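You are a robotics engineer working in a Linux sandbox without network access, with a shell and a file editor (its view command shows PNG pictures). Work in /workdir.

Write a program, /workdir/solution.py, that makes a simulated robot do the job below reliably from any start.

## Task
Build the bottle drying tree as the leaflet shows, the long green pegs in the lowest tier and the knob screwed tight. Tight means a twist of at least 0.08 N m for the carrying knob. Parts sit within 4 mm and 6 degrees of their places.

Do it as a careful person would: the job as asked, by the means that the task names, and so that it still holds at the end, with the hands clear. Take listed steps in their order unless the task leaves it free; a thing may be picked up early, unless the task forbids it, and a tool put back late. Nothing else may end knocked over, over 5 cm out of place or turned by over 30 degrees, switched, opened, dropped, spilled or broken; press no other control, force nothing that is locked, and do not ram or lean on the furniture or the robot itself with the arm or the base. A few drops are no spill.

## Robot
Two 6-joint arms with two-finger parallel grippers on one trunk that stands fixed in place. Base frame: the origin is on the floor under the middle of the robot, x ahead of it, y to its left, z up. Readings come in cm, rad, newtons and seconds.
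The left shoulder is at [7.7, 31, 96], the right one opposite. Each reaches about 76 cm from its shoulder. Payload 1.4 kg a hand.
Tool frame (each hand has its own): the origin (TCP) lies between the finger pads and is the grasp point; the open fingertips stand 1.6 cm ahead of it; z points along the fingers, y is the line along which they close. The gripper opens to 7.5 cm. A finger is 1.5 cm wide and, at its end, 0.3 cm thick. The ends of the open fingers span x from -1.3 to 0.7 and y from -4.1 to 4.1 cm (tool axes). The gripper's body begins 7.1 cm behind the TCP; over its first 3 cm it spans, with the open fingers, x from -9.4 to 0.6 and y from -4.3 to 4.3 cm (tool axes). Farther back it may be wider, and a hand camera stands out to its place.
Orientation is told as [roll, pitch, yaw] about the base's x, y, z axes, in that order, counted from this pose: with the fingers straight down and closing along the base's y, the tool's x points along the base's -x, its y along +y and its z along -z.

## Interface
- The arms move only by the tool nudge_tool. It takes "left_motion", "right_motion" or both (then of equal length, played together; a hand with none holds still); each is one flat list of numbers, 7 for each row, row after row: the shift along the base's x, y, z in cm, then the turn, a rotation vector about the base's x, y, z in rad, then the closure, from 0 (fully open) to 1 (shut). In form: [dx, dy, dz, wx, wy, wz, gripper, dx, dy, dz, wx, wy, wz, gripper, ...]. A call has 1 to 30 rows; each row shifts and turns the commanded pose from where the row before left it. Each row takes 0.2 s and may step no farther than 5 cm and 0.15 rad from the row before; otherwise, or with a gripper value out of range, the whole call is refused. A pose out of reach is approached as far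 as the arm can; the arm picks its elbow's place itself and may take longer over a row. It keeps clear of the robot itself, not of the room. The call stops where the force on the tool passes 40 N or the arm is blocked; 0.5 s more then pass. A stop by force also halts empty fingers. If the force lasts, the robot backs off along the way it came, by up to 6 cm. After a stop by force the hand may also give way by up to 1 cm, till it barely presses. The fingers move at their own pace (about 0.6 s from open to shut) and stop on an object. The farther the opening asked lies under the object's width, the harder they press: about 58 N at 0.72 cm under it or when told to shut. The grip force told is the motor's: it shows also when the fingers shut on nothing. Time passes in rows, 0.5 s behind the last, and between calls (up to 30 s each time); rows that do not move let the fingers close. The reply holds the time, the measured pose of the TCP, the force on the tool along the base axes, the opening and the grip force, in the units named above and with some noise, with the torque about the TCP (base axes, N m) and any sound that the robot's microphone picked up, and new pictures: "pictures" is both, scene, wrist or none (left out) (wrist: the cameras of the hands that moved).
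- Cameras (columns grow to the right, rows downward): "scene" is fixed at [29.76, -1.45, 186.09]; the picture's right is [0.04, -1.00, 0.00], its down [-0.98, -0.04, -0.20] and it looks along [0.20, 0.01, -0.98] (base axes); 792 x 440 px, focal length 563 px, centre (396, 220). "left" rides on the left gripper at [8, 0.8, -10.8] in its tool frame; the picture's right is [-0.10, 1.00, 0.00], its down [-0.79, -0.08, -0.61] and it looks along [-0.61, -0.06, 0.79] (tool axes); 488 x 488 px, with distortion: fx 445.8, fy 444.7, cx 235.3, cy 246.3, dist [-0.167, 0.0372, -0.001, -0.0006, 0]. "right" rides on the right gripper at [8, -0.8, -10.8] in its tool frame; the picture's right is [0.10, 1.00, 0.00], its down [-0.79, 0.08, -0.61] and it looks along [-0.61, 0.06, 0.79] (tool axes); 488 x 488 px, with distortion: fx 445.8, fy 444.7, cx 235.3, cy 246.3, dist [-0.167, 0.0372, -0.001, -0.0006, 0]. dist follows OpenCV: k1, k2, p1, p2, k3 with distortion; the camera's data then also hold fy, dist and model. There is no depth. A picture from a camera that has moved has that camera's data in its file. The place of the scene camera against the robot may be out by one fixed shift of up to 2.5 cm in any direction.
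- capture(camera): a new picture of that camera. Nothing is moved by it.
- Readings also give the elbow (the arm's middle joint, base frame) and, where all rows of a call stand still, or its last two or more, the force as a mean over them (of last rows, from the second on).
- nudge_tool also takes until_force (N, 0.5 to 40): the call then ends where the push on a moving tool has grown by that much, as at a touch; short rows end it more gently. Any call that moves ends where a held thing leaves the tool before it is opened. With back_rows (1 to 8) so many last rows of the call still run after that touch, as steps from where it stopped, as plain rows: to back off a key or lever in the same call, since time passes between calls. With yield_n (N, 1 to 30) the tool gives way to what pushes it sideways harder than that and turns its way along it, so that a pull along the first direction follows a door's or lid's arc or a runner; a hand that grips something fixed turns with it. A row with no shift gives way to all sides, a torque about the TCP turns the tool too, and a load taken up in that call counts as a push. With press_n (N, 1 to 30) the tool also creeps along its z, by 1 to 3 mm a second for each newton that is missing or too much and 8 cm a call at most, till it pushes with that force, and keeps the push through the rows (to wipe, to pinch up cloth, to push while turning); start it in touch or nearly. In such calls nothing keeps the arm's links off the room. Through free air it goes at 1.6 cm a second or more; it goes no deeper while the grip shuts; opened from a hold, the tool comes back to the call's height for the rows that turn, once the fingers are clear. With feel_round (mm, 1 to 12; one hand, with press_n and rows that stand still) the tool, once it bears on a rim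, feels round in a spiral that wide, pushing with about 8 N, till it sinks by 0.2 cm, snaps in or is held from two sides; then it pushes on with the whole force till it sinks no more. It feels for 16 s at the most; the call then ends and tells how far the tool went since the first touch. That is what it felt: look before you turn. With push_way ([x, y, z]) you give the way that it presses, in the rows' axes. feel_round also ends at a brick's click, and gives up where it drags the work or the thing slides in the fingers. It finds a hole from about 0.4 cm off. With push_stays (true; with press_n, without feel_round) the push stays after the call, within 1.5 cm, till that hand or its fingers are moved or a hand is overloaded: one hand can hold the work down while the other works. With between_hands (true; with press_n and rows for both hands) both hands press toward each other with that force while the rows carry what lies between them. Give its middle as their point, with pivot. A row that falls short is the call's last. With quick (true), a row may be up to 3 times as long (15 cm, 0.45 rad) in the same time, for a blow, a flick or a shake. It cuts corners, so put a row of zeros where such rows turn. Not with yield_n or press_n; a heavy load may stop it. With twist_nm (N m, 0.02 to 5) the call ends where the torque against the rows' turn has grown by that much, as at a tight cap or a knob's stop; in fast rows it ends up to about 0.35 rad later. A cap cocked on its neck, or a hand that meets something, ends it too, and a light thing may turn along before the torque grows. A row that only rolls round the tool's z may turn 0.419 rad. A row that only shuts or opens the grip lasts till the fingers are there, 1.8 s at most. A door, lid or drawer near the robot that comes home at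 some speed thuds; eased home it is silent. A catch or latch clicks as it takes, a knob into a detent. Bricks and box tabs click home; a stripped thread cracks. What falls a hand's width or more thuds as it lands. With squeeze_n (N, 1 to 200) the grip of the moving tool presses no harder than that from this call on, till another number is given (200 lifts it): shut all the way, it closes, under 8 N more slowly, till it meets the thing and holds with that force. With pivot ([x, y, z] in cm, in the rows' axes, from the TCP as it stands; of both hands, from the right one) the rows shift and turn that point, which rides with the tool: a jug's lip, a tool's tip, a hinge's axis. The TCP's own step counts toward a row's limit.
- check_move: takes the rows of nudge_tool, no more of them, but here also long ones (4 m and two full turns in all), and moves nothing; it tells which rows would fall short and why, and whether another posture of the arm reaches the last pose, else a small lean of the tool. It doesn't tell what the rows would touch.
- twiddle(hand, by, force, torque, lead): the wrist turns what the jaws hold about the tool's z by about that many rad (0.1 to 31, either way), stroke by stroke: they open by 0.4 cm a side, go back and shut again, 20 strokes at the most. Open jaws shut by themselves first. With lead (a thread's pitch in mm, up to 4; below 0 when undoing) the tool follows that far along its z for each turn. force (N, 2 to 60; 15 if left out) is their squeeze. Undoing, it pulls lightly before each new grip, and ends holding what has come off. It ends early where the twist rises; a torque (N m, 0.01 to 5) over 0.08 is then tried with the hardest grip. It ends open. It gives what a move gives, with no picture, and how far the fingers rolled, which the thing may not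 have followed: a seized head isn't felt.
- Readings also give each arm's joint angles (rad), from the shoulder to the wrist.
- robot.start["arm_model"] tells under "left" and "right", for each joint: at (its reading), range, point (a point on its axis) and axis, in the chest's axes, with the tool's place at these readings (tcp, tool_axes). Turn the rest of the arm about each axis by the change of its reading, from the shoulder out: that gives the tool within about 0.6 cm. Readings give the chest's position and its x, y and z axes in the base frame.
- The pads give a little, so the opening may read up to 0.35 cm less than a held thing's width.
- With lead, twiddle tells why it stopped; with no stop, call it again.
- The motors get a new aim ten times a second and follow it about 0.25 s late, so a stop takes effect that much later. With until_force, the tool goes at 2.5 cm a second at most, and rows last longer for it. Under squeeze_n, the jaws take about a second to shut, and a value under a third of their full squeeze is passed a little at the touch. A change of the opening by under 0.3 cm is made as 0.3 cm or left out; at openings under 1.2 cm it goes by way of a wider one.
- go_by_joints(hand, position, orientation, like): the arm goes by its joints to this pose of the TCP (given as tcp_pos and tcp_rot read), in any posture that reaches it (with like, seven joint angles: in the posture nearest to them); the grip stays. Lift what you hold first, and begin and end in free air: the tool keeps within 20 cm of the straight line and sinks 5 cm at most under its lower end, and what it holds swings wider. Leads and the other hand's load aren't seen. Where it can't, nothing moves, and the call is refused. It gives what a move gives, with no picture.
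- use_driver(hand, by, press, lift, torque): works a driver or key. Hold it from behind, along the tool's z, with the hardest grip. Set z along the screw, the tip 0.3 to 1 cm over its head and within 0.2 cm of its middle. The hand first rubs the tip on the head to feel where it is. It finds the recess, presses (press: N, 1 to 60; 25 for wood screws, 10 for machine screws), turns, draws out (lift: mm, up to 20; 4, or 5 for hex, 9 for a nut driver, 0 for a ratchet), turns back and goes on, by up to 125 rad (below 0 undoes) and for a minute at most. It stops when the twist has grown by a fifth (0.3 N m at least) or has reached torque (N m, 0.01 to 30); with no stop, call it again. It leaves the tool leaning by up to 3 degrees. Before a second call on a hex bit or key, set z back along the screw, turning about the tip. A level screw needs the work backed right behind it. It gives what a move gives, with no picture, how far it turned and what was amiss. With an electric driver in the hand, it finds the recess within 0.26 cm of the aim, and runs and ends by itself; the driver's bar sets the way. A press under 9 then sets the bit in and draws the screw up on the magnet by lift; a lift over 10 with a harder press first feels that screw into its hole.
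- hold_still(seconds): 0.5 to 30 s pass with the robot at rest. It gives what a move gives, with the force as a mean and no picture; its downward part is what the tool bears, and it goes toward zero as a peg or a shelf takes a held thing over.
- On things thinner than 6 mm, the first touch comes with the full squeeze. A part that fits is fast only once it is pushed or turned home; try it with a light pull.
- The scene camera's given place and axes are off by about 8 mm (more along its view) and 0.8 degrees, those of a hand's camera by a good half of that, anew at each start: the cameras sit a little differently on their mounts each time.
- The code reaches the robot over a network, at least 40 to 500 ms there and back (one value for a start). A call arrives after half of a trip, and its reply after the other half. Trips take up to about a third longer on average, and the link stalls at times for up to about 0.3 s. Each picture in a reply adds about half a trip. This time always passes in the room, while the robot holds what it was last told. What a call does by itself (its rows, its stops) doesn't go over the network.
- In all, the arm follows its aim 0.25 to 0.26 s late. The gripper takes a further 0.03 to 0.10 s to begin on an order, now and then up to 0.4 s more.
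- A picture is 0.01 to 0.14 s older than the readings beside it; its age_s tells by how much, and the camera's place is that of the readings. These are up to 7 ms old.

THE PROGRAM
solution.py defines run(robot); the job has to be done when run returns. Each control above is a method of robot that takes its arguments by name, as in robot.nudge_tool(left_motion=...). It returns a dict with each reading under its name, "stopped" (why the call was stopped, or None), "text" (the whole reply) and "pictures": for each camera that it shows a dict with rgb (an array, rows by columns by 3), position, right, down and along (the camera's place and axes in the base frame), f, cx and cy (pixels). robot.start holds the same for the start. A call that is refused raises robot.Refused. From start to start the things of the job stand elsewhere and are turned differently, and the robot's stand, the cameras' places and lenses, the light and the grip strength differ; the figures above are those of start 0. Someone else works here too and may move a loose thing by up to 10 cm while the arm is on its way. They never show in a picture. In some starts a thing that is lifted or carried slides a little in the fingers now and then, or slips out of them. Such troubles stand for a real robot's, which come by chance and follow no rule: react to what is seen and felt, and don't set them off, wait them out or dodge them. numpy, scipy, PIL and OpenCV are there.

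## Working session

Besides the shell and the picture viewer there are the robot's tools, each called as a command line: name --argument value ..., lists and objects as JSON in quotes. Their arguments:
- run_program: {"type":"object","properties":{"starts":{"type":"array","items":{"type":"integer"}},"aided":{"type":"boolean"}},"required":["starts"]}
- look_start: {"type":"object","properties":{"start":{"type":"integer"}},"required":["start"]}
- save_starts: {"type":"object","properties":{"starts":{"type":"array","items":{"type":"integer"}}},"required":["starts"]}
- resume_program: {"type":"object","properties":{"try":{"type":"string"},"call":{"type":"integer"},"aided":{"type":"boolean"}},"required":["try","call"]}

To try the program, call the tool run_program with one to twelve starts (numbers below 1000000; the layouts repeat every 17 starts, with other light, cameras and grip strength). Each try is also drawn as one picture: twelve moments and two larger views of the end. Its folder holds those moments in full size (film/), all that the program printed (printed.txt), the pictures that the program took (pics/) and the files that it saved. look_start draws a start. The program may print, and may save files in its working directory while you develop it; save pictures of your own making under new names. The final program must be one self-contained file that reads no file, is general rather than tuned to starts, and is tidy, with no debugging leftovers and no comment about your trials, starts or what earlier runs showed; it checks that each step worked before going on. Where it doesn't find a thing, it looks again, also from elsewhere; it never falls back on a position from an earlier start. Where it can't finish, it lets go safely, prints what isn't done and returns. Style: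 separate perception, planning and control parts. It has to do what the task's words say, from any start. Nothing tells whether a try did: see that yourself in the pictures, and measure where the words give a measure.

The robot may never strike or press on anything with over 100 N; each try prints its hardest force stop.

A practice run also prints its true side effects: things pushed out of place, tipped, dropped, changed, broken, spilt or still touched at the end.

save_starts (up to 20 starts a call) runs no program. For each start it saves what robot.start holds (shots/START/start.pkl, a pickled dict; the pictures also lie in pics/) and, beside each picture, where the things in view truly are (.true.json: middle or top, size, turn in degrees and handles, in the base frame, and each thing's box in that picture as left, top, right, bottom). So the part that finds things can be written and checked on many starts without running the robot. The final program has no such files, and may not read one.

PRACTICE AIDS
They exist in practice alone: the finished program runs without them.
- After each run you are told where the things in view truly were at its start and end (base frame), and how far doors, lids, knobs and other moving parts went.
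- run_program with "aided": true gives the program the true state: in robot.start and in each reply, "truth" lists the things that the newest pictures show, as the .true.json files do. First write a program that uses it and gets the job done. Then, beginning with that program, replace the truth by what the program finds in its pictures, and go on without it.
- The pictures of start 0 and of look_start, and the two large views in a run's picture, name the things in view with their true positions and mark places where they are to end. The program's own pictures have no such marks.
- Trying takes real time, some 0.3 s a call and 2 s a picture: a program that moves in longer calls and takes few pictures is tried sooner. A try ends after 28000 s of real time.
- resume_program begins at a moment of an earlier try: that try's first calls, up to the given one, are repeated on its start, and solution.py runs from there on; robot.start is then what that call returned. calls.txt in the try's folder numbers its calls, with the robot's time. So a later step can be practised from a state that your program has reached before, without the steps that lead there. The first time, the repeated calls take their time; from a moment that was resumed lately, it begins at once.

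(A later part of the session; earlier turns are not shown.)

```bash
cd /workdir && cat src/a_geometry.py src/b_parts.py
```

```text
import collections
import contextlib
import functools

import cv2
import numpy as np
from scipy.sparse.csgraph import dijkstra
from scipy.spatial.transform import Rotation

# =============================================================================
# Geometry (lengths in cm, angles in rad, poses as 4 x 4 matrices)
# =============================================================================

EX, EY, EZ = np.eye(3)
QUARTER = np.pi / 2


def unit(v):
    v = np.asarray(v, float)
    return v / np.maximum(np.linalg.norm(v, axis=-1, keepdims=True), 1e-12)


def cross(a, b):
    a, b = np.asarray(a), np.asarray(b)
    return np.stack([a[..., 1] * b[..., 2] - a[..., 2] * b[..., 1],
                     a[..., 2] * b[..., 0] - a[..., 0] * b[..., 2],
                     a[..., 0] * b[..., 1] - a[..., 1] * b[..., 0]], -1)


def skew(v):
    return np.array([[0.0, -v[2], v[1]], [v[2], 0.0, -v[0]], [-v[1], v[0], 0.0]])


def rot(vector):
    """Rotation matrix of a rotation vector."""
    return cv2.Rodrigues(np.asarray(vector, float).reshape(3, 1))[0]


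def rotvec(matrix):
    return Rotation.from_matrix(matrix).as_rotvec()


def pose(rotation=np.eye(3), place=(0.0, 0.0, 0.0)):
    out = np.eye(4)
    out[:3, :3], out[:3, 3] = rotation, place
    return out


def turns(axis, angles):
    """Rotation matrices about one of the base axes."""
    angles = np.asarray(angles, float)
    i, j = (axis + 1) % 3, (axis + 2) % 3
    out = np.zeros(angles.shape + (3, 3))
    out[..., axis, axis] = 1
    out[..., i, i] = out[..., j, j] = np.cos(angles)
    out[..., j, i], out[..., i, j] = np.sin(angles), -np.sin(angles)
    return out


def poses(rotations, places):
    out = np.zeros(np.broadcast_shapes(np.shape(rotations)[:-2], np.shape(places)[:-1]) + (4, 4))
    out[..., :3, :3], out[..., :3, 3], out[..., 3, 3] = rotations, places, 1
    return out


def shift(*vector):
    return pose(place=np.ravel(vector))


def spin(vector):
    return pose(rot(vector))


def inv(frame):
    return pose(frame[:3, :3].T, -frame[:3, :3].T @ frame[:3, 3])


def carry(frame, points):
    return np.asarray(points, float) @ frame[:3, :3].T + frame[:3, 3]


def stepped(frame, step):
    """The frame shifted by step[:3] and turned about its origin by step[3:], in its parent's axes."""
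    return pose(rot(step[3:]) @ frame[:3, :3], frame[:3, 3] + step[:3])


def gap(target, frame):
    """The step that takes frame to target."""
    return np.r_[target[:3, 3] - frame[:3, 3], rotvec(target[:3, :3] @ frame[:3, :3].T)]


def lever(arm):
    """Turns a step about one point into the same step about a point that lies `arm` from it."""
    out = np.eye(6)
    out[:3, 3:] = -skew(arm)
    return out


def both(rotation):
    """Turns the shift and the turn of a step alike."""
    return np.kron(np.eye(2), rotation)


def orthonormal(matrix):
    u, _, vt = np.linalg.svd(matrix)
    return u @ vt


def aligning(a, b):
    """The least rotation that turns direction a into direction b."""
    axis = cross(a, b)
    return rot(unit(axis) * np.arctan2(np.linalg.norm(axis), np.dot(a, b)))


def wrap(angle, period=2 * np.pi):
    return (angle + period / 2) % period - period / 2


def heading(frame):
    return float(np.arctan2(frame[1, 0] - frame[0, 1], frame[0, 0] + frame[1, 1]))


def upright(x, y, z, yaw):
    return pose(rot(EZ * yaw), (x, y, z))


def righted(frame):
    """The pose on z = 0 that a thing comes to when it is let go nearly upright."""
    return upright(frame[0, 3], frame[1, 3], 0.0, heading(frame))


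def spins(period, count):
    """Poses evenly turned about z."""
    return poses(turns(2, np.arange(count) * period / count), np.zeros(3))


# =============================================================================
# Shapes: solids for hiding and clearance, edges for the cameras
# =============================================================================

class Solids:
    """Boxes, and cylinders along their own z. A bore below zero marks a box."""

    def __init__(self, frames=(), halves=(), bores=()):
        self.frames = np.reshape(frames, (-1, 4, 4))
        self.halves = np.reshape(halves, (-1, 3))
        self.bores = np.reshape(bores, -1)

    def __add__(self, other):
        return Solids(np.r_[self.frames, other.frames], np.r_[self.halves, other.halves], np.r_[self.bores, other.bores])

    def moved(self, frame):
        return Solids(frame @ self.frames, self.halves, self.bores)

    def grown(self, margin):
        return Solids(self.frames, self.halves + margin, self.bores)

    def clearance(self, centres, radii, enough=4.0):
        """The gap between each ball and the nearest solid, counted up to `enough`."""
        points = centres.reshape(-1, 3)
        radii = np.broadcast_to(radii, centres.shape[:-1]).ravel()
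        gaps = np.full(len(points), float(enough))
        lows, highs = (points - (radii + enough)[:, None]).T.copy(), (points + (radii + enough)[:, None]).T.copy()
        for frame, half, bore in zip(self.frames, self.halves, self.bores):
            span = np.abs(frame[:3, :3]) @ half
            near = np.flatnonzero(lows[2] < frame[2, 3] + span[2])
            for k in range(3):
                near = near[(lows[k, near] < frame[k, 3] + span[k]) & (highs[k, near] > frame[k, 3] - span[k])]
            local = (points[near] - frame[:3, 3]) @ frame[:3, :3]
            over = np.abs(local) - half
            if bore >= 0:
                radial = np.hypot(local[:, 0], local[:, 1])
                over = np.c_[np.maximum(radial - half[0], bore - radial if bore else -np.inf), over[:, 2]]
            distance = np.linalg.norm(np.maximum(over, 0), axis=1) + np.minimum(over.max(1), 0)
            gaps[near] = np.minimum(gaps[near], distance - radii[near])
        return gaps.reshape(centres.shape[:-1])

    def hide(self, points, eye, slack=0.04):
        """For each point, whether a solid lies between it and the eye."""
        axes, origins = self.frames[:, :3, :3], self.frames[:, None, :3, 3]
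        start = (points - origins) @ axes
        ray = (eye - points) @ axes
        ray = np.where(np.abs(ray) < 1e-9, 1e-9, ray)
        half = self.halves[:, None] - slack
        near, far = (-half - start) / ray, (half - start) / ray
        enter = np.maximum(np.minimum(near, far).max(2), 0)
        leave = np.minimum(np.maximum(near, far).min(2), 1)
        a, b, c = ((u[..., :2] * v[..., :2]).sum(2) for u, v in ((ray, ray), (start, ray), (start, start)))
        root = np.sqrt(np.maximum(b * b - a * (c - half[..., 0] ** 2), 0))
        bore = self.bores[:, None]
        enter = np.where(bore >= 0, np.maximum(enter, (-b - root) / a), enter)
        leave = np.where(bore >= 0, np.minimum(leave, (-b + root) / a), leave)
        widest = np.maximum(*(a * t * t + 2 * b * t + c for t in (enter, leave)))
        return ((enter < leave) & ((bore <= 0) | (widest > (bore + slack) ** 2))).any(0)


def block(middle, half, rotation=np.eye(3)):
    return Solids(pose(rotation, middle), half, -1.0)


def rod(a, b, radius, bore=0.0):
    a, b = np.array(a, float), np.array(b, float)
    axis = unit(b - a)
    return Solids(pose(aligning(EZ, axis * (1 if axis[2] >= 0 else -1)), (a + b) / 2),
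                  (radius, radius, np.linalg.norm(b - a) / 2), bore)


class Shape:
    """A part in its own frame, standing on z = 0."""

    def __init__(self, colour, girth, spacing=0.35):
        self.colour, self.girth, self.spacing = colour, girth, spacing
        self.solids = Solids()
        self.points, self.tangents, self.core = np.zeros((3, 0, 3))
        self.flanks = []

    def _edge(self, points, tangents):
        self.points = np.r_[self.points, points]
        self.tangents = np.r_[self.tangents, np.broadcast_to(tangents, points.shape)]

    def _along(self, a, b):
        count = max(2, round(np.linalg.norm(b - a) / self.spacing))
        return a + ((np.arange(count) + 0.5) / count)[:, None] * (b - a)

    def bar(self, a, b):
        self._edge(self._along(a, b), unit(b - a))

    def ring(self, centre, radius, axis=EZ):
        count = int(np.clip(2 * np.pi * radius / self.spacing, 14, 110))
        angles = np.arange(count) * 2 * np.pi / count
        spokes = np.c_[np.cos(angles), np.sin(angles), np.zeros(count)] @ aligning(EZ, axis).T
        self._edge(centre + radius * spokes, cross(axis, spokes))

    def flank(self, a, b, radius):
        self.flanks.append((a, b, radius))
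        self.core = np.r_[self.core, self._along(a, b)[1::2]]

    def square(self, frame, half_x, half_y, low, high=None):
        """The edges of a rectangle at one height, or of the block between two heights."""
        corners = np.array([[1, 1], [-1, 1], [-1, -1], [1, -1]]) * [half_x, half_y]
        for here, there in zip(corners, np.roll(corners, 1, 0)):
            for z in (low,) if high is None else (low, high):
                self.bar(*carry(frame, [[*here, z], [*there, z]]))
            if high is not None:
                self.bar(*carry(frame, [[*here, low], [*here, high]]))

    def outline(self, eye):
        """Points on the edges, and the edges' directions, as seen from the eye."""
        points, tangents = [self.points], [self.tangents]
        for a, b, radius in self.flanks:
            axis = unit(b - a)
            toward = eye - a - axis * np.dot(eye - a, axis)
            lean = radius / max(np.linalg.norm(toward), radius)
            for sign in (1, -1):
                out = radius * (lean * unit(toward) + sign * np.sqrt(1 - lean * lean) * cross(axis, unit(toward)))
                points.append(self._along(a, b) + out)
                tangents.append(np.broadcast_to(axis, points[-1].shape))
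        return np.vstack(points), np.vstack(tangents)

    def resting(self, rotation):
        """The pose in which it lies on z = 0 when turned so, with its middle over the origin."""
        middle = rotation @ self.core.mean(0)
        return pose(rotation, (-middle[0], -middle[1], -(self.points @ rotation[2]).min()))


# =============================================================================
# The parts of the kit
# =============================================================================

DISH_RADIUS, DISH_RIM, DISH_FLOOR, DISH_BOSS = 12.2, 2.83, 0.5, 3.5
COLUMN_RADIUS, COLUMN_HEIGHT = 1.9, 7.5
PLUG_HALF, PLUG_HEIGHT, PLUG_CHAMFER = 1.0, 2.0, 0.24
STUD_RADIUS, STUD_HEIGHT = 0.54, 1.4
SOCKET_TILT, SOCKET_MOUTH, SOCKET_DEPTH = np.radians(40), (4.29, 0.0, 3.59), 2.4
SOCKET_OUTER, SOCKET_INNER = 0.95, 0.615
PEG_RADIUS, PEG_LENGTHS = 0.6, {"green": 13.0, "white": 9.5}
RACK_HALF, RACK_HEIGHT, RACK_FLOOR = (7.0, 4.6), 3.2, 0.8
KNOB_RADIUS, KNOB_HEIGHT, KNOB_CHAMFER, KNOB_STEM, KNOB_STEM_RADIUS = 2.17, 3.4, 0.3, 1.6, 1.2

MOUTHS = [spin(EZ * k * QUARTER) @ pose(rot(EY * SOCKET_TILT), SOCKET_MOUTH) for k in range(4)]


def add_plug(shape, frame):
    shoulder, top = PLUG_HEIGHT - PLUG_CHAMFER, PLUG_HALF - PLUG_CHAMFER
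    shape.solids += block(EZ * shoulder / 2, (PLUG_HALF, PLUG_HALF, shoulder / 2)).moved(frame)
    shape.solids += block(EZ * PLUG_HEIGHT / 2, (top, top, PLUG_HEIGHT / 2)).moved(frame)
    shape.square(frame, PLUG_HALF, PLUG_HALF, 0.0, shoulder)
    shape.square(frame, top, top, PLUG_HEIGHT)
    return shape


def add_stud(shape, frame):
    foot, top = carry(frame, [0 * EZ, STUD_HEIGHT * EZ])
    shape.solids += rod(foot, top, STUD_RADIUS)
    shape.flank(foot, top, STUD_RADIUS)
    shape.ring(top, STUD_RADIUS)
    shape.ring(foot, STUD_RADIUS)
    return shape


def dish_shape():
    shape = Shape("red", 2 * DISH_RADIUS)
    shape.solids += rod(0 * EZ, DISH_FLOOR * EZ, 11.65) + rod(DISH_FLOOR * EZ, 1.8 * EZ, 11.75, 11.4)
    shape.solids += rod(1.8 * EZ, DISH_RIM * EZ, 12.05, 11.8) + rod(0 * EZ, DISH_BOSS * EZ, 2.065)
    for height, radius in ((DISH_RIM, DISH_RADIUS), (DISH_RIM, 11.84), (0.72, 11.256), (0.0, 11.65),
                           (0.72, 3.4), (1.8, 2.065), (DISH_BOSS, 2.065)):
        shape.ring(height * EZ, radius)
    shape.flank(1.8 * EZ, DISH_BOSS * EZ, 2.065)
    shape.core = turns(2, np.arange(24) * np.pi / 12) @ [11.0, 0.0, 2.0]
    return shape


def tier_shape():
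    shape = Shape("red", 8.0)
    shape.solids += rod(0 * EZ, COLUMN_HEIGHT * EZ, COLUMN_RADIUS)
    shape.flank(0 * EZ, COLUMN_HEIGHT * EZ, COLUMN_RADIUS)
    for height in (0.0, COLUMN_HEIGHT):
        shape.ring(height * EZ, COLUMN_RADIUS)
    for mouth in MOUTHS:
        end, axis = mouth[:3, 3], mouth[:3, 2]
        shape.solids += rod(end - 3.7 * axis, end, SOCKET_OUTER)
        shape.flank(end - 3.4 * axis, end - 0.1 * axis, SOCKET_OUTER)
        shape.ring(end, SOCKET_OUTER, axis)
        shape.ring(end, SOCKET_INNER, axis)
    return shape


def peg_shape(colour):
    shape, length = Shape(colour, 2 * PEG_RADIUS, 0.25), PEG_LENGTHS[colour]
    shape.solids += rod(0.1 * EZ, (length - 0.1) * EZ, PEG_RADIUS)
    shape.flank(0.15 * EZ, (length - 0.15) * EZ, PEG_RADIUS)
    for height in (0.07, length - 0.07):
        shape.ring(height * EZ, PEG_RADIUS - 0.03)
    return shape


def rack_shape():
    shape = Shape("wood", 2 * RACK_HALF[1])
    shape.solids += block(EZ * RACK_HEIGHT / 2, (*RACK_HALF, RACK_HEIGHT / 2))
    shape.square(np.eye(4), *RACK_HALF, 0.0, RACK_HEIGHT)
    shape.core = np.array([(x, y, RACK_HEIGHT) for x in (-6.3, -2.3, 2.3, 6.3) for y in (-4.0, 0.0, 4.0)])
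    return shape


def knob_shape():
    shape = Shape("black", 2 * KNOB_RADIUS, 0.25)
    low, high, face = KNOB_STEM + KNOB_CHAMFER, KNOB_HEIGHT - KNOB_CHAMFER, KNOB_RADIUS - KNOB_CHAMFER - 0.03
    shape.solids += rod(0 * EZ, KNOB_STEM * EZ, KNOB_STEM_RADIUS) + rod(low * EZ, high * EZ, KNOB_RADIUS)
    shape.solids += rod(KNOB_STEM * EZ, KNOB_HEIGHT * EZ, face)
    shape.flank(0 * EZ, KNOB_STEM * EZ, KNOB_STEM_RADIUS)
    shape.flank(low * EZ, high * EZ, KNOB_RADIUS)
    for height, radius in ((0.0, KNOB_STEM_RADIUS), (KNOB_STEM, face), (low, KNOB_RADIUS), (high, KNOB_RADIUS),
                           (KNOB_HEIGHT, face)):
        shape.ring(height * EZ, radius)
    return shape


STACK = ("tier", "tier", "top tier", "knob")
DISH_SEAT = shift(EZ * DISH_BOSS)
TIER_SEAT = upright(0.0, 0.0, COLUMN_HEIGHT, np.pi / 4)
PEG_SEATS = [mouth @ shift(-EZ * SOCKET_DEPTH) for mouth in MOUTHS]
RACK_SEATS = [shift(x, y, RACK_FLOOR) for x in (-4.6, 0.0, 4.6) for y in (-2.4, 2.4)]
SHAPES = {"bare dish": dish_shape(), "dish": add_plug(dish_shape(), DISH_SEAT),
          "bare tier": tier_shape(), "tier": add_plug(tier_shape(), TIER_SEAT),
          "top tier": add_stud(tier_shape(), TIER_SEAT),
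          "plug": add_plug(Shape("red", 2.0, 0.2), np.eye(4)), "stud": add_stud(Shape("red", 1.0, 0.2), np.eye(4)),
          "peg": peg_shape("green"), "green": peg_shape("green"), "white": peg_shape("white"),
          "rack": rack_shape(), "knob": knob_shape()}


def tipped(kind, tilt):
    """A part tipped by so many degrees toward +x; a tier has two of its sockets down."""
    return SHAPES[kind].resting(rot(EY * np.radians(tilt)) @ rot(EZ * np.pi / 4))
```

```bash
cd /workdir && cat src/c_arm.py src/d_world.py
```

```text
# =============================================================================
# The arm's kinematics
# =============================================================================

SIDES = ("left", "right")
REAL_JOINTS = [0, 1, 3, 4, 5, 6]
FINGERS_DOWN = np.diag([-1.0, 1.0, -1.0])
SHOULDER_OUT, UPPER_ARM, FOREARM, WRIST_DROP = 2.0, 26.4, np.array([24.5, 0.0, 6.0]), 7.4
TCP_FROM_WRIST = np.array([4.4, 0.0, 16.63])
FULL_OPENING = 7.5


class Chain:
    """One arm as its maker describes it. All methods also take stacks of postures."""

    def __init__(self, start, side):
        model = start["arm_model"][side]
        first, second = np.array(model["point"][:2])
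        self.root = np.array(start["chest position"]) + [first[0], first[1], second[2]]
        self.sense = np.sign(model["axis"][0][2])
        self.low, self.high = np.array(model["range"])[REAL_JOINTS].T

    def links(self, q):
        """The frames of the six links; the last is the tool's."""
        q = np.moveaxis(np.asarray(q, float), -1, 0)
        turret = turns(2, self.sense * q[0])
        upper = turret @ turns(1, q[1])
        fore = turret @ turns(1, q[1] + q[2] - QUARTER)
        bracket = turret @ turns(1, q[1] + q[2] + q[3] - np.pi)
        swivel = bracket @ turns(0, -self.sense * (q[4] - QUARTER))
        tool = swivel @ turns(2, -self.sense * q[5]) @ FINGERS_DOWN
        shoulder = self.root + turret[..., 0] * SHOULDER_OUT
        elbow = shoulder + upper[..., 2] * UPPER_ARM
        knuckle = elbow + fore @ FOREARM
        wrist = knuckle - bracket[..., 2] * WRIST_DROP
        return [poses(turret, self.root), poses(upper, shoulder), poses(fore, elbow), poses(bracket, knuckle),
                poses(swivel, wrist), poses(tool, wrist + tool @ TCP_FROM_WRIST)]

    def tool(self, q):
        return self.links(q)[5]

    def axes(self, q):
        """Points on the joints' axes, their directions, and the link frames, for one posture."""
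        links = self.links(q)
        points = np.array([links[k][:3, 3] for k in (0, 1, 2, 3, 4, 4)])
        across = links[0][:3, 1]
        return points, np.array([self.sense * EZ, across, across, across, -self.sense * links[3][:3, 0],
                                 self.sense * links[5][:3, 2]]), links

    def jacobian(self, q):
        points, axes, links = self.axes(q)
        return np.vstack([cross(axes, links[5][:3, 3] - points).T, axes.T])

    def gravity(self, q):
        """The torque in N m that the arm's weight puts on each joint."""
        points, axes, links = self.axes(q)
        centres = np.array([points[0], points[1:3].mean(0), points[2:4].mean(0), points[3:5].mean(0), points[4],
                            carry(links[5], (-4.0, 0.0, -9.0))])
        weights = np.array([0.0, 1.3, 0.9, 0.45, 0.35, 0.75])[:, None] * [0.0, 0.0, -0.0981]
        return np.array([cross(centres[k:] - points[k], weights[k:]).sum(0) @ axes[k] for k in range(6)])

    def solve(self, tool):
        """The posture for a tool pose; one that is out of reach comes out with a straight elbow."""
        wrist = tool[..., :3, 3] - tool[..., :3, :3] @ TCP_FROM_WRIST - self.root
        azimuth = np.arctan2(wrist[..., 1], wrist[..., 0])
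        m = turns(2, -azimuth) @ tool[..., :3, :3] @ FINGERS_DOWN
        pitch = np.arctan2(m[..., 0, 2], m[..., 2, 2])
        lean, roll = -np.arcsin(np.clip(m[..., 1, 2], -1, 1)), np.arctan2(m[..., 1, 0], m[..., 1, 1])
        out = np.hypot(wrist[..., 0], wrist[..., 1]) - SHOULDER_OUT + WRIST_DROP * np.sin(pitch)
        up = wrist[..., 2] + WRIST_DROP * np.cos(pitch)
        length = np.linalg.norm(FOREARM)
        bend = np.arccos(np.clip((out ** 2 + up ** 2 - UPPER_ARM ** 2 - length ** 2) / (2 * UPPER_ARM * length), -1, 1))
        shoulder = np.arctan2(out, up) - np.arctan2(length * np.sin(bend), UPPER_ARM + length * np.cos(bend))
        elbow = bend + np.arctan2(FOREARM[2], FOREARM[0])
        return np.stack([self.sense * azimuth, shoulder, elbow, wrap(pitch + np.pi - shoulder - elbow),
                         QUARTER - self.sense * lean, -self.sense * roll], -1)


def finger_balls():
    """Balls (x, y, z, radius) that fill the finger on the tool's +y side, its pad lying in y = 0."""
    balls = []
    for z, back, thickness in ((1.4, -0.9, 0.4), (0.5, -1.7, 0.55), (-0.5, -2.8, 0.8), (-1.6, -4.0, 1.25),
                               (-2.8, -5.4, 1.8), (-4.2, -7.6, 2.4), (-5.6, -9.4, 2.7)):
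        radius = thickness / 2
        count = int(np.ceil((0.6 - back - thickness) / max(0.9, 1.2 * radius))) + 1
        balls += [(x, radius, z, radius) for x in np.linspace(0.6 - radius, back + radius, count)]
    return np.array(balls)


def ball_row(a, b, radius, count):
    return np.c_[np.linspace(a, b, count), np.full(count, radius)]


FINGER_BALLS = finger_balls()
PALM_BALLS = np.vstack([ball_row((x, -2.9, -7.2), (x, 2.9, -7.2), 1.7, 4) for x in (-8.0, -5.6, -3.2, -0.8)]
                       + [ball_row((-4.4, 0, -10.5), (-4.4, 0, -18.0), 3.1, 4),
                          ball_row((-1.0, 0, -12.3), (6.8, 0, -12.3), 0.9, 7)])
LINK_BALLS = {1: ball_row((0, 0, 8.0), (0, 0, UPPER_ARM), 4.2, 5),
              2: np.r_[ball_row((3.0, 0, 5.0), FOREARM, 3.8, 6)],
              3: ball_row((4.5, 0, -WRIST_DROP), (8.0, 0, -WRIST_DROP), 3.4, 2)}
FINGER_SOLIDS = (block((-0.35, 0.25, 0.6), (1.1, 0.35, 1.1)) + block((-1.1, 0.55, -1.0), (1.8, 0.65, 1.0))
                 + block((-2.4, 1.0, -3.0), (3.1, 1.1, 1.1)) + block((-4.4, 1.35, -5.4), (5.1, 1.45, 1.4)))
PALM_SOLIDS = (block((-4.4, 0, -7.2), (5.1, 4.4, 1.7)) + rod((-4.4, 0, -8.5), (-4.4, 0, -20.0), 3.1)
               + block((3.0, 0, -12.6), (4.6, 0.9, 0.6)))
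LINK_SOLIDS = {1: rod((0, 0, -4.0), (0, 0, UPPER_ARM + 4), 4.2), 2: rod((0, 0, 5.0), FOREARM + 3.5 * EX, 3.8),
               3: rod((3.0, 0, -WRIST_DROP), (10.0, 0, -WRIST_DROP), 3.4)}
MIRROR = spin(EX * np.pi) @ np.diag([1.0, 1.0, -1.0, 1.0])


# =============================================================================
# Perception 1: what is known of the world, kept by a Kalman filter
# =============================================================================

TABLE_HEIGHT, UNKNOWN_FROM = 74.0, 70.0


def spread_of(across, height, tilt, yaw):
    """The variances of a pose in its parent's axes."""
    return np.diag(np.square([across, across, height, tilt, tilt, yaw]))


class Body:
    """A rigid thing whose pose is known, up to some error, relative to its parent."""

    def __init__(self, world, kind, parent, local, spread):
        self.world, self.kind = world, kind
        self.slot = world.enrol(self, 6)
        self.attach(parent, local, spread)

    @property
    def shape(self):
        return SHAPES[self.kind]

    def attach(self, parent, local, spread):
        self.parent, self.local, self.seat = parent, local, None
        cov = self.world.cov
        cov[self.slot], cov[:, self.slot] = 0.0, 0.0
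        cov[self.slot, self.slot] = spread

    def settle(self, parent, seat, spread, height=0.0):
        """Takes the body to sit in a seat of its parent, with variances given in the seat's axes."""
        axes = both(seat[:3, :3])
        self.attach(parent, seat @ shift(EZ * height), axes @ spread @ axes.T)
        self.seat = seat

    def misfit(self):
        """How far the body lies from its seat: shift and turn, in the seat's axes."""
        return gap(inv(self.seat) @ self.local, np.eye(4))

    def lose(self):
        """Gives up where the body is; its last pose stays as a hint."""
        self.attach(None, self.pose(), 0.0)

    @property
    def placed(self):
        return self is self.world.table or isinstance(self.parent, Arm) or (self.parent is not None and self.parent.placed)

    @contextlib.contextmanager
    def supposed(self, local):
        """Lets the body stand elsewhere for a while, to try how that would be."""
        true, self.local = self.local, local
        try:
            yield
        finally:
            self.local = true

    def middle(self):
        return carry(self.pose(), self.shape.core.mean(0))

    def loosen(self, spread, pivot=(0.0, 0.0, 0.0)):
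        """Allows for an unseen move about a point of the body."""
        arm = lever(-self.local[:3, :3] @ pivot)
        self.world.cov[self.slot, self.slot] += arm @ spread @ arm.T

    def correct(self, step):
        self.local = stepped(self.local, step)

    def pose(self):
        return self.local if self.parent is None else self.parent.pose() @ self.local

    def sensitivity(self):
        """How the pose in the base frame follows from the errors that the filter keeps."""
        out, axes = np.zeros((6, len(self.world.cov))), np.eye(3)
        if self.parent is not None:
            axes = self.parent.pose()[:3, :3]
            out = lever(axes @ self.local[:3, 3]) @ self.parent.sensitivity()
        out[:, self.slot] = both(axes)
        return out

    def rests_on(self, other):
        return self is other or (isinstance(self.parent, Body) and self.parent.rests_on(other))

    def solids(self):
        return self.shape.solids.moved(self.pose())


class Arm:
    """An arm as it truly is: its readings, and the errors that set the links off from them."""

    OFFSET, DRIFT, LASH, FLEX, BASE = slice(0, 6), slice(6, 12), slice(12, 18), slice(18, 21), slice(21, 27)
    DRIFT_SIZE = np.array([1.5, 2.0, 2.5, 3.0, 3.0, 3.0]) * 1e-3
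    DRIFT_RANGE = 0.8

    def __init__(self, world, start, side):
        self.world, self.side, self.chain = world, side, Chain(start, side)
        self.slot = world.enrol(self, 27)
        self.errors = np.zeros(27)
        self.errors[self.FLEX] = [0.001, 0.0015, 0.003]
        sigmas = np.r_[0.02, 0.02, 0.02, 0.07, 0.03, 0.04, self.DRIFT_SIZE, np.full(6, 1e-3), 1e-3, 1.5e-3, 2e-3,
                       2.0, 2.0, 2.0, 0.005, 0.005, 0.002]
        world.cov[self.slot, self.slot] = np.diag(sigmas ** 2)
        self.reading, self.drive, self.opening = None, np.zeros(6), FULL_OPENING
        self.take(start)
        self.mount = inv(self.chain.tool(self.reading)) @ camera_pose(start["pictures"][side])
        self.camera = Body(world, "camera", self, self.mount, spread_of(0.4, 0.5, 0.008, 0.008))
        world.fuse(self.sensitivity(), np.diag([1.5 ** -2] * 3 + [0.0] * 3), np.zeros(6))

    def take(self, reply):
        """Takes in new readings; the finely told place of the tool sharpens the rounded joint angles."""
        q = np.array(reply[self.side + "_joint angles"], float)[REAL_JOINTS]
        told = pose(Rotation.from_euler("xyz", reply[self.side + "_tcp_rot"]).as_matrix() @ FINGERS_DOWN,
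                    reply[self.side + "_tcp_pos"])
        weights = np.array([0.04] * 3 + [0.7] * 3)
        rows = weights[:, None] * self.chain.jacobian(q)
        q += np.linalg.solve(rows.T @ rows + np.eye(6), rows.T @ (weights * gap(told, self.chain.tool(q))))
        self.opening = reply[self.side + "_grip_width"]
        self._moved_to(q)

    def take_camera(self, picture):
        """Takes in the readings that the place of the hand's camera stands for."""
        self._moved_to(self.chain.solve(camera_pose(picture) @ inv(self.mount)))

    def _moved_to(self, q):
        if self.reading is not None and np.linalg.norm(q - self.reading) > 0.003:
            self._fade(np.exp(-np.linalg.norm(q - self.reading) / self.DRIFT_RANGE))
        self.reading, self.terms = q, self.error_terms(q, self.drive)

    def _fade(self, kept):
        index = np.arange(self.slot.start, self.slot.stop)[self.DRIFT]
        cov = self.world.cov
        self.errors[self.DRIFT] *= kept
        cov[index] *= kept
        cov[:, index] *= kept
        cov[index, index] += (1 - kept ** 2) * self.DRIFT_SIZE ** 2

    def error_terms(self, q, drive):
        return np.c_[np.eye(6), np.eye(6), np.diag(drive), np.diag(self.chain.gravity(q))[:, 1:4]]

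    def correct(self, step):
        self.errors += step

    def base(self):
        return stepped(shift(self.chain.root), self.errors[self.BASE]) @ shift(-self.chain.root)

    def posture(self):
        return self.reading + self.terms @ self.errors[:21]

    def reading_for(self, posture, drive):
        return posture - self.error_terms(posture, drive) @ self.errors[:21]

    def solve(self, tool):
        return self.chain.solve(inv(self.base()) @ tool)

    def tool(self, posture):
        return self.base() @ self.chain.tool(posture)

    def pose(self):
        return self.tool(self.posture())

    def jacobian(self, posture):
        return both(self.base()[:3, :3]) @ self.chain.jacobian(posture)

    def sensitivity(self):
        out = np.zeros((6, len(self.world.cov)))
        out[:, self.slot] = np.c_[self.jacobian(self.posture()) @ self.terms,
                                  lever(self.pose()[:3, 3] - self.chain.root)]
        return out

    def hand_solids(self, opening):
        finger = FINGER_SOLIDS.moved(shift(EY * opening / 2))
        return finger + finger.moved(MIRROR) + PALM_SOLIDS

    def solids(self, with_camera=True):
        links = self.base() @ np.array(self.chain.links(self.posture()))
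        solids = self.hand_solids(self.opening).moved(links[5])
        for link, shape in LINK_SOLIDS.items():
            solids += shape.moved(links[link])
        return solids + block(-1.5 * EZ, (1.4, 1.4, 1.4)).moved(self.camera.pose()) if with_camera else solids


def camera_pose(picture):
    return pose(orthonormal(np.c_[picture["right"], picture["down"], picture["along"]]), picture["position"])


class World:
    """The arms, the cameras and the parts, with one covariance for all their errors."""

    def __init__(self, start):
        self.members, self.cov, self.kit, self.area = [], np.zeros((0, 0)), [], None
        self.arms = {side: Arm(self, start, side) for side in SIDES}
        self.scene_camera = Body(self, "camera", None, camera_pose(start["pictures"]["scene"]),
                                 spread_of(1.5, 1.8, 0.012, 0.012))
        self.table = Body(self, "table", None, shift(EZ * TABLE_HEIGHT), spread_of(0.0, 0.7, 0.0005, 0.0))
        self.dish = self.add("bare dish")
        for kind in ("rack", "rack", "bare tier", "bare tier", "bare tier", "knob"):
            part = self.add(kind)
            for hole in RACK_SEATS if kind == "rack" else ():
                self.add("peg").settle(part, hole, spread_of(0.04, 0.02, 0.01, 0.0))

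    def enrol(self, member, size):
        self.members.append(member)
        self.cov = np.pad(self.cov, (0, size))
        return slice(len(self.cov) - size, len(self.cov))

    def add(self, kind):
        self.kit.append(Body(self, kind, None, np.eye(4), 0.0))
        return self.kit[-1]

    @property
    def parts(self):
        """The parts whose places are known."""
        return [part for part in self.kit if part.placed]

    def lost(self):
        return [part for part in self.kit if part.parent is None]

    def of_kind(self, *kinds):
        return [part for part in self.parts if part.kind in kinds]

    def on(self, holder):
        return [part for part in self.kit if part.parent is holder]

    def seated_on(self, holder):
        return [part for part in self.on(holder) if part.seat is not None]

    def tree(self, holder=None):
        """The dish and what is seated on it, each part after its holder."""
        holder = holder or self.dish
        return [holder] + [each for part in self.seated_on(holder) for each in self.tree(part)]

    def tiers(self):
        return [part for part in self.tree() if "tier" in part.kind]

    def free_seats(self, holder):
        """The empty holes of a rack or sockets of a tier."""
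        taken = [part.seat[:3, 3] for part in self.seated_on(holder)]
        return [seat for seat in (RACK_SEATS if holder.kind == "rack" else PEG_SEATS)
                if all(np.linalg.norm(place - seat[:3, 3]) > 1.0 for place in taken)]

    def strays(self):
        """The parts that have fallen over, or into the dish."""
        return [part for part in self.parts if part.seat is None
                and (part.parent is self.dish or (part.parent is self.table and part.local[2, 2] < 0.99))]

    def under(self, part):
        """What a part rests on, from the table up."""
        return self.under(part.parent) + [part.parent] if part.parent in self.kit else []

    def held_by(self, arm):
        return next(iter(self.on(arm)), None)

    def furniture(self):
        """The table, the robot's trunk, and the room that other things may take: beyond the kit, or where it isn't known."""
        beyond = max([part.middle()[0] + 8.0 for part in self.on(self.table)] + [UNKNOWN_FROM])
        solids = block((70.0, 0.0, -2.0), (45.0, 110.0, 2.0)) + block((-8.0, 0.0, 0.0), (20.0, 24.0, 19.0))
        solids += block((beyond + 20.0, 0.0, 0.0), (20.0, 110.0, 28.0))
        if not self.dish.placed and self.tiers():
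            solids += block((60.0, 0.0, 0.0), (28.0, 30.0, 8.0 + COLUMN_HEIGHT * len(self.tiers())))
        if self.area is None or any(part.kind not in PEG_LENGTHS for part in self.lost()):
            solids += block((68.0, 0.0, 7.0), (36.0, 60.0, 7.0))
        return solids.moved(self.table.pose())

    def solids(self, without=()):
        return sum((part.solids() for part in self.parts if part not in without), Solids())

    def relation(self, frame, body):
        """The body's pose in another's frame, how it follows from the filter's errors, and its variances."""
        here, there = frame.pose(), body.pose()
        rows = both(here[:3, :3].T) @ (body.sensitivity() - lever(there[:3, 3] - here[:3, 3]) @ frame.sensitivity())
        return inv(here) @ there, rows, rows @ self.cov @ rows.T

    def fuse(self, rows, information, pull):
        """Takes in a measurement of rows @ errors, given as its information and information times value."""
        shared = self.cov @ rows.T
        gain = shared @ np.linalg.inv(np.eye(len(rows)) + information @ rows @ shared)
        step = gain @ pull
        self.cov -= gain @ information @ shared.T
        self.cov = (self.cov + self.cov.T) / 2
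        for member in self.members:
            member.correct(step[member.slot])
```

```bash
cd /workdir && cat src/e_vision.py
```

```text
# =============================================================================
# Perception 2: finding and measuring parts in a picture
# =============================================================================

def ramp(value, low, high):
    return np.clip((value - low) / (high - low), 0, 1).astype(np.float32)


def direction_bins(normals):
    return np.round(np.arctan2(normals[:, 1], normals[:, 0]) * 8 / np.pi).astype(int) % 8


class View:
    """One picture, freed of distortion."""

    BORDER = 24

    def __init__(self, picture):
        rgb, self.focal = np.asarray(picture["rgb"], np.uint8), picture["f"]
        self.centre = np.array([picture["cx"], picture["cy"]]) - 0.5
        self.valid = np.ones(rgb.shape[:2], np.float32)
        if "dist" in picture:
            lens = np.array([[self.focal, 0, self.centre[0]], [0, picture["fy"], self.centre[1]], [0, 0, 1]])
            self.centre = self.centre + self.BORDER
            ideal = np.array([[self.focal, 0, self.centre[0]], [0, self.focal, self.centre[1]], [0, 0, 1]])
            size = (rgb.shape[1] + 2 * self.BORDER, rgb.shape[0] + 2 * self.BORDER)
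            maps = cv2.initUndistortRectifyMap(lens, np.array(picture["dist"], float), None, ideal, size, cv2.CV_32F)
            self.valid = cv2.remap(self.valid, *maps, cv2.INTER_NEAREST)
            rgb = cv2.remap(rgb, *maps, cv2.INTER_CUBIC, borderMode=cv2.BORDER_REPLICATE)
        self.valid = cv2.erode(self.valid, np.ones((5, 5)), borderValue=0)
        self.rgb = rgb
        self.smooth = cv2.GaussianBlur(rgb.astype(np.float32), (0, 0), 0.7)
        self.slopes = [cv2.Sobel(self.smooth, cv2.CV_32F, *order) / 8 for order in ((1, 0), (0, 1))]
        self._colours, self._ridges = {}, None

    def project(self, points):
        return self.focal * points[..., :2] / np.maximum(points[..., 2:], 0.5) + self.centre

    def flow(self, points, origin):
        """How the pictures of points move (n x 2 x 6) with a step of their body about its origin."""
        rays = np.concatenate([np.broadcast_to(np.eye(2), (len(points), 2, 2)),
                               -points[:, :2, None] / points[:, 2:, None]], 2) * self.focal / points[:, 2:, None]
        return np.concatenate([rays, cross((points - origin)[:, None], rays)], 2)

    @staticmethod
    def sample(image, pixels):
        grid = np.asarray(pixels, np.float32).reshape(len(pixels), -1, 2)
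        return cv2.remap(image, grid, None, cv2.INTER_LINEAR).reshape(pixels.shape[:-1] + image.shape[2:])

    def shows(self, points):
        return (points[:, 2] > 2.0) & (self.sample(self.valid, self.project(points)) > 0.99)

    def colour(self, name):
        """How much each pixel has the named colour, from 0 to 1."""
        if not self._colours:
            some = self.smooth[::4, ::4].reshape(-1, 3) + 6
            greys = np.r_[some[some.min(1) > 0.62 * some.max(1)], np.ones((1, 3))]
            cast = np.median(greys / greys.mean(1, keepdims=True), 0).astype(np.float32)
            r, g, b = np.moveaxis(self.smooth / cast, 2, 0)
            top = np.maximum(np.maximum(r, g), b) + 6
            red, pale = (r - np.maximum(g, b)) / top, ramp(np.minimum(np.minimum(r, g), b) / top, 0.6, 0.78)
            around = cv2.medianBlur(cv2.resize(self.rgb.max(2), None, fx=0.125, fy=0.125), 21)
            light = top / np.maximum(cv2.resize(around, top.shape[::-1]) + 6.0, 0.7 * np.percentile(top[::4, ::4], 70))
            self._colours = {"red": ramp(red, 0.27, 0.47),
                             "green": ramp((g - (r + 2 * b) / 3) / top, 0.14, 0.26) * ramp((g - r) / top, 0.05, 0.13),
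                             "wood": ramp((g - b) / (g + 6), 0.065, 0.115) * ramp(red, 0.36, 0.26) * ramp(red, -0.14, -0.08),
                             "black": ramp(light, 0.8, 0.62) * ramp(red, 0.3, 0.15) * ramp(g - b, 22, 12),
                             "white": pale * ramp(light, 0.5, 1.3)}
        return self._colours[name]

    def ridges(self, blur):
        """For eight directions, how much of an edge lies across that direction near each pixel."""
        if self._ridges is None:
            dx, dy = self.slopes
            xx, xy, yy = ((u * v).sum(2) for u, v in ((dx, dx), (dx, dy), (dy, dy)))
            doubled = np.arange(8) * np.pi / 4
            self._ridges = [np.maximum((xx - yy) * np.cos(a) + 2 * xy * np.sin(a), 0).astype(np.float32) / (xx + yy + 20)
                            for a in doubled.tolist()]
        size = 2 * int(blur / 2) + 1
        return np.array([cv2.blur(cv2.dilate(ridge, np.ones((size, size))), (size + 2, size + 2))
                         for ridge in self._ridges])

    def edges(self, pixels, normals, sigma):
        """For each pixel, the distance along its normal to the likeliest edge, and that edge's strength."""
        steps = np.arange(-np.ceil(2.5 * sigma), np.ceil(2.5 * sigma) + 0.1, 0.5)
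        slope = 0
        for aside in (-1.2, 0.0, 1.2):
            line = (pixels + aside * normals[:, ::-1] * [1, -1])[:, None] + steps[:, None] * normals[:, None]
            slope = slope + sum(self.sample(self.slopes[k], line) * normals[:, k, None, None] for k in (0, 1)) / 3
        size = np.linalg.norm(slope, axis=2)
        inner = size[:, 1:-1]
        peak = (inner >= size[:, :-2]) & (inner > size[:, 2:]) & (inner > 2.0)
        merit = peak * np.minimum(inner, 14) * np.exp(-0.5 * (steps[1:-1] / sigma) ** 2)
        row, best = np.arange(len(pixels)), merit.argmax(1) + 1
        before, at, after = size[row, best - 1], size[row, best], size[row, best + 1]
        fine = 0.25 * np.clip((before - after) / np.minimum(before - 2 * at + after, -1e-6), -1, 1)
        return steps[best] + fine, at * (merit.max(1) > 0)


class Outline:
    """The edges of a shape that a view would show at a pose (in the camera's frame)."""

    def __init__(self, view, shape, frame, blockers):
        eye = inv(frame)[:3, 3]
        points, tangents = shape.outline(eye)
        facing = ~shape.solids.hide(points, eye)
        self.view, self.whole = view, max(facing.sum(), 1)
        keep = facing & self._clear(carry(frame, points), blockers)
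        self.points, self.tangents = points[keep], tangents[keep]
        self.core = shape.core[self._clear(carry(frame, shape.core), blockers)] if len(shape.core) else shape.core

    def _clear(self, points, blockers):
        return self.view.shows(points) & ~blockers.hide(points, np.zeros(3), -0.03)

    def at(self, frame):
        """Pixels, normals, and the pixels' flow with a step of the shape."""
        points = carry(frame, self.points)
        pixels = self.view.project(points)
        along = unit(self.view.project(points + 0.01 * self.tangents @ frame[:3, :3].T) - pixels)
        return pixels, along[:, ::-1] * [1, -1], self.view.flow(points, frame[:3, 3])

    def agreement(self, frame):
        """The share of the outline that lies on edges of the picture."""
        if not len(self.points):
            return 0.0
        offsets, strengths = self.view.edges(*self.at(frame)[:2], 1.0)
        return float(np.mean(np.minimum(strengths / 4, 1) * ramp(np.abs(offsets), 1.4, 0.6)))

    def tint(self, frame, colour):
        if not len(self.core):
            return 1.0
        return float(self.view.sample(self.view.colour(colour), self.view.project(carry(frame, self.core))).mean())


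class Fit:
    """A shape fitted to a view, beginning from an expected pose and that pose's variances."""

    FEWEST_POINTS = 16

    def __init__(self, view, shape, expected, spread, blockers):
        self.view, self.shape, self.expected, self.blockers = view, shape, expected, blockers
        self.spread = spread + spread_of(0.02, 0.02, 0.001, 0.001)
        self.frame, self.quality, self.tint, self.surprise = expected, 0.0, 0.0, 0.0
        self.outline = Outline(view, shape, expected, blockers)
        self.share = len(self.outline.points) / self.outline.whole
        if len(self.outline.points) < self.FEWEST_POINTS:
            self.share = 0.0
            return
        results = [self._refine(frame) for frame in self._search()]
        _, self.quality, self.tint, self.surprise, self.frame, self.outline = max(results, key=lambda result: result[0])

    @property
    def sound(self):
        return self.share > 0.15 and self.quality > 0.45 and self.tint > 0.3 and self.surprise < 40

    def _search(self):
        """Poses to start from: the expected one, and the best of ever closer random draws."""
        pixels, normals, flow = self.outline.at(self.expected)
        root = np.linalg.cholesky(self.spread)
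        doubt = np.sqrt(np.mean(np.sum(np.einsum("ni,nij->nj", normals, flow @ root) ** 2, 1)))
        if doubt < 1.0:
            return [self.expected]
        thin = slice(None, None, len(pixels) // 220 + 1)
        pixels, normals, flow = pixels[thin], normals[thin], flow[thin] @ root
        bins = direction_bins(normals)
        core = carry(self.expected, self.outline.core)
        core_pixels, core_flow = self.view.project(core), self.view.flow(core, self.expected[:3, 3]) @ root
        limit = np.array(self.view.valid.shape[::-1]) - 1
        random, best, scale = np.random.default_rng(0), np.zeros((1, 6)), 1.4
        while scale * doubt > 0.7:
            draws = np.r_[best, best[random.integers(len(best), size=1500)] + scale * random.normal(size=(1500, 6))]
            u, v = np.moveaxis(np.clip(pixels + np.tensordot(draws, flow, (1, 2)) + 0.5, 0, limit).astype(int), 2, 0)
            merit = self.view.ridges(scale * doubt / 3)[bins, v, u].mean(1) - 0.004 * (draws ** 2).sum(1)
            if len(core):
                merit += 0.5 * self.view.sample(self.view.colour(self.shape.colour),
                                                core_pixels + np.tensordot(draws, core_flow, (1, 2))).mean(1)
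            best, scale = draws[np.argsort(-merit)[:12]], 0.4 * scale
        return [self.expected] + [stepped(self.expected, root @ draw) for draw in best[:7:6]]

    def _normal_equations(self, outline, frame, sigma):
        pixels, normals, flow = outline.at(frame)
        offsets, strengths = self.view.edges(pixels, normals, sigma)
        return np.einsum("ni,nij->nj", normals, flow), offsets, np.minimum(strengths / 8, 1)

    def _refine(self, frame):
        prior, outline = np.linalg.inv(self.spread), self.outline
        for sigma in (3.0, 2.2, 1.6, 1.2, 1.0, 1.0):
            if sigma in (3.0, 1.6):
                outline = Outline(self.view, self.shape, frame, self.blockers)
            if len(outline.points) < self.FEWEST_POINTS:
                return -np.inf, 0.0, 0.0, 0.0, frame, outline
            rows, offsets, strengths = self._normal_equations(outline, frame, sigma)
            step, home = np.zeros(6), gap(self.expected, frame)
            for _ in range(3):
                weights = strengths / (sigma ** 2 + (offsets - rows @ step) ** 2 / 0.36)
                step = np.linalg.solve(rows.T @ (rows * weights[:, None]) + prior,
                                       rows.T @ (weights * offsets) + prior @ home)
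            frame = stepped(frame, step)
        away = gap(frame, self.expected)
        quality, tint, surprise = outline.agreement(frame), outline.tint(frame, self.shape.colour), away @ prior @ away
        return quality + 0.3 * tint - 0.003 * surprise, quality, tint, surprise, frame, outline

    def sureness(self, on_its_colour):
        """How surely it is the thing itself that was fitted: about 1.6 for a clear view of it."""
        return self.quality + 0.3 * self.tint + 0.5 * (self.quality if on_its_colour else self.contrast()) - 0.01 * self.surprise

    def contrast(self):
        """How little of the shape's colour there is just outside of it."""
        points = carry(self.frame, self.outline.points)
        across = 0.5 * unit(cross(points, self.outline.tangents @ self.frame[:3, :3].T))
        around = np.r_[points + across, points - across]
        around = around[~self.shape.solids.moved(self.frame).hide(2 * around, np.zeros(3), -0.3) & self.view.shows(around)]
        return 1 - self.view.sample(self.view.colour(self.shape.colour), self.view.project(around)).mean() if len(around) else 0.0

    def measurement(self):
        """What the picture tells of the step from the expected pose: information, and information times value."""
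        rows, offsets, strengths = self._normal_equations(self.outline, self.frame, 1.0)
        weights = strengths / (1 + offsets ** 2 / 0.36)
        information = rows.T @ (rows * weights[:, None])
        pull = information @ gap(self.frame, self.expected) + rows.T @ (weights * offsets)
        middle = carry(self.frame, self.outline.points).mean(0)
        pixel, sight = np.linalg.norm(middle) / self.view.focal, unit(middle)
        blurred = 0.35 * pixel / self.shape.girth
        extent = max(self.shape.girth, np.ptp(self.outline.points, axis=0).max())
        floor = np.eye(6) * np.repeat([(0.3 * pixel) ** 2, (0.7 * pixel / extent) ** 2], 3)
        floor[:3, :3] += np.outer(sight, sight) * (blurred * np.linalg.norm(middle)) ** 2
        arm = lever(self.frame[:3, 3] - middle)
        softened = np.linalg.inv(np.eye(6) + information @ (arm @ floor @ arm.T + 0.01 * self.spread))
        return softened @ information, softened @ pull


class Scan:
    """Tries a shape at all places on the table in a view. The camera and all solids are given in the table's frame."""

    STEP, TILE = 0.8, 12.0
    PLACES = np.mgrid[26:98:STEP, -64:64:STEP, 0:1].reshape(3, -1).T
    DISTANCES = np.hypot(PLACES[:, 0], np.maximum(np.abs(PLACES[:, 1]) - 30, 0))

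    def __init__(self, view, camera, shape):
        self.view, self.inward, self.eye, self.shape = view, inv(camera), camera[:3, 3], shape
        self.colour = view.colour(shape.colour)
        distance = np.clip(self.eye[2] / max(-camera[2, 2], 0.1), 25.0, np.linalg.norm(self.eye - [55.0, 0.0, 0.0]) + 25.0)
        self.step_size = self.STEP * view.focal / distance

    def pixels(self, points):
        return self.view.project(carry(self.inward, points))

    def open_places(self, height, reach, blockers, alike):
        """Where a thing's middle at this height would be in sight, near its colour, and not mistakable for a known part."""
        middles = self.PLACES[self.DISTANCES < reach] + height * EZ
        near = cv2.blur(self.colour, (int(2 * self.step_size) + 1,) * 2)
        middles = middles[self.view.shows(carry(self.inward, middles)) & (self.view.sample(near, self.pixels(middles)) > 0.3)]
        behind = self.eye + (middles - self.eye) * self.eye[2] / (self.eye[2] - height)
        return middles[~blockers.hide(middles, self.eye) & ~alike.hide(behind, self.eye, -0.3)] * [1, 1, 0]

    def candidates(self, stances, places):
        """The poses at which the shape best meets its colour and the picture's edges: a few of each tile, the best first."""
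        ridges, found = self.view.ridges(0.7 * self.step_size), []
        limit = np.array(self.colour.shape[::-1]) - 1
        tiles = (places[:, :2] // self.TILE) @ [1000, 1]
        for tile in np.unique(tiles):
            here, best = places[tiles == tile], []
            for stance in stances:
                tint = self.view.sample(self.colour, self.pixels(here[:, None] + carry(stance, self.shape.core))).mean(1)
                if tint.max() < 0.55:
                    continue
                spots, tint = here[tint >= 0.55], tint[tint >= 0.55]
                frame = shift(spots.mean(0)) @ stance
                outline = Outline(self.view, self.shape, self.inward @ frame, Solids())
                if len(outline.points) < Fit.FEWEST_POINTS:
                    continue
                thin = slice(None, None, len(outline.points) // 120 + 1)
                bins = direction_bins(outline.at(self.inward @ frame)[1][thin])
                pixels = self.pixels(spots[:, None] + carry(stance, outline.points[thin]))
                u, v = np.moveaxis(np.clip(pixels + 0.5, 0, limit).astype(int), 2, 0)
                merit = ridges[bins, v, u].mean(1) + 0.5 * tint
                best.append((merit.max(), shift(spots[merit.argmax()]) @ stance))
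            found += sorted(best, key=lambda each: -each[0])[:3]
        return [frame for _, frame in sorted(found, key=lambda each: -each[0])]


class Sight:
    """A picture with the camera that took it. It is good until something moves."""

    def __init__(self, world, camera, picture):
        self.world, self.camera, self.view = world, camera, View(picture)
        self.fits = {}

    def blockers(self, frame, without=()):
        """Everything that may hide a part, in the given frame."""
        solids = self.world.solids(without)
        for arm in self.world.arms.values():
            solids += arm.solids(with_camera=arm.camera is not self.camera)
        return solids.moved(inv(frame))

    def fit(self, part, sighted=False):
        """`sighted` says that the part's pose has come from this picture, and so is right across the line of sight."""
        expected, _, spread = self.world.relation(self.camera, part)
        if sighted:
            middle = carry(expected, part.shape.core.mean(0))
            rows = skew(unit(middle)) @ lever(middle - expected[:3, 3])[:3] / Scan.STEP
            spread = np.linalg.solve(np.eye(6) + spread @ rows.T @ rows, spread)
        return Fit(self.view, part.shape, expected, spread, self.blockers(self.camera.pose(), [part]))

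    def measure(self, part, sighted=False):
        """Fits the part and, if it is seen where it may be, takes that in. Tells whether it was."""
        fit = self.fits[part] = self.fit(part, sighted)
        if fit.sound:
            self.world.fuse(self.world.relation(self.camera, part)[1], *fit.measurement())
        return fit.sound

    def sees(self, part):
        """Like measure, but takes no part in twice."""
        return self.fits[part].sound if part in self.fits else self.measure(part)

    def misses(self, part):
        """Whether the part should have been in plain view, but was not found there."""
        return not self.sees(part) and self.fits[part].share > 0.45

    def agreements(self, part, kind, places):
        """How well a detail of the given kind would lie on the picture's edges at places on a measured part."""
        frames = self.fits[part].frame @ np.array(places)
        blockers = self.blockers(self.camera.pose(), [part]) + part.shape.solids.moved(self.fits[part].frame @ shift(-0.1 * EZ))
        outlines = [Outline(self.view, SHAPES[kind], frame, blockers) for frame in frames]
        return np.array([outline.agreement(frame) * len(outline.points) / outline.whole
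                         for outline, frame in zip(outlines, frames)])

    def search(self, shape, stances, reach):
        """Poses on the table at which the picture seems to show such a shape beside the known parts, the likeliest first."""
        world, table = self.world, self.world.table.pose()
        alike = world.solids([part for part in world.parts if part.shape.colour != shape.colour or part is world.dish])
        scan, height = Scan(self.view, inv(table) @ self.camera.pose(), shape), carry(stances[0], shape.core)[:, 2].mean()
        return scan.candidates(stances, scan.open_places(height, reach, self.blockers(table), alike.moved(inv(table))))[:9]


def choose_place(sights, body, places, parts):
    """Moves the body to another of its possible places if the given parts fit the pictures clearly better there."""

    def merit(place):
        with body.supposed(place):
            fits = [sight.fit(part) for sight in sights for part in parts]
        return np.average([0.0] + [fit.quality * fit.tint - 0.02 * fit.surprise for fit in fits],
                          weights=[0.1 * len(parts)] + [fit.share for fit in fits])

    present = merit(body.local)
    if present < 0.55:
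        merits = [merit(place) for place in places]
        if max(merits) > max(present + 0.05, 0.25):
            body.local = places[np.argmax(merits)]


def measure_tree(sights, angles=np.arange(-7, 8) * QUARTER / 15):
    """Measures the dish and what marks its turn, trying the given turns from where it is taken to stand."""
    world = sights[0].world
    dish, marks = world.dish, [part for part in world.tree() if "tier" in part.kind or part.kind == "green"]
    for sight in sights:
        sight.sees(dish)
    if marks:
        dish.loosen(spread_of(0.0, 0.0, 0.0, 0.05))
        choose_place(sights, dish, [dish.local @ spin(EZ * angle) for angle in angles], marks)
    for part in marks:
        for sight in sights:
            sight.sees(part)
```

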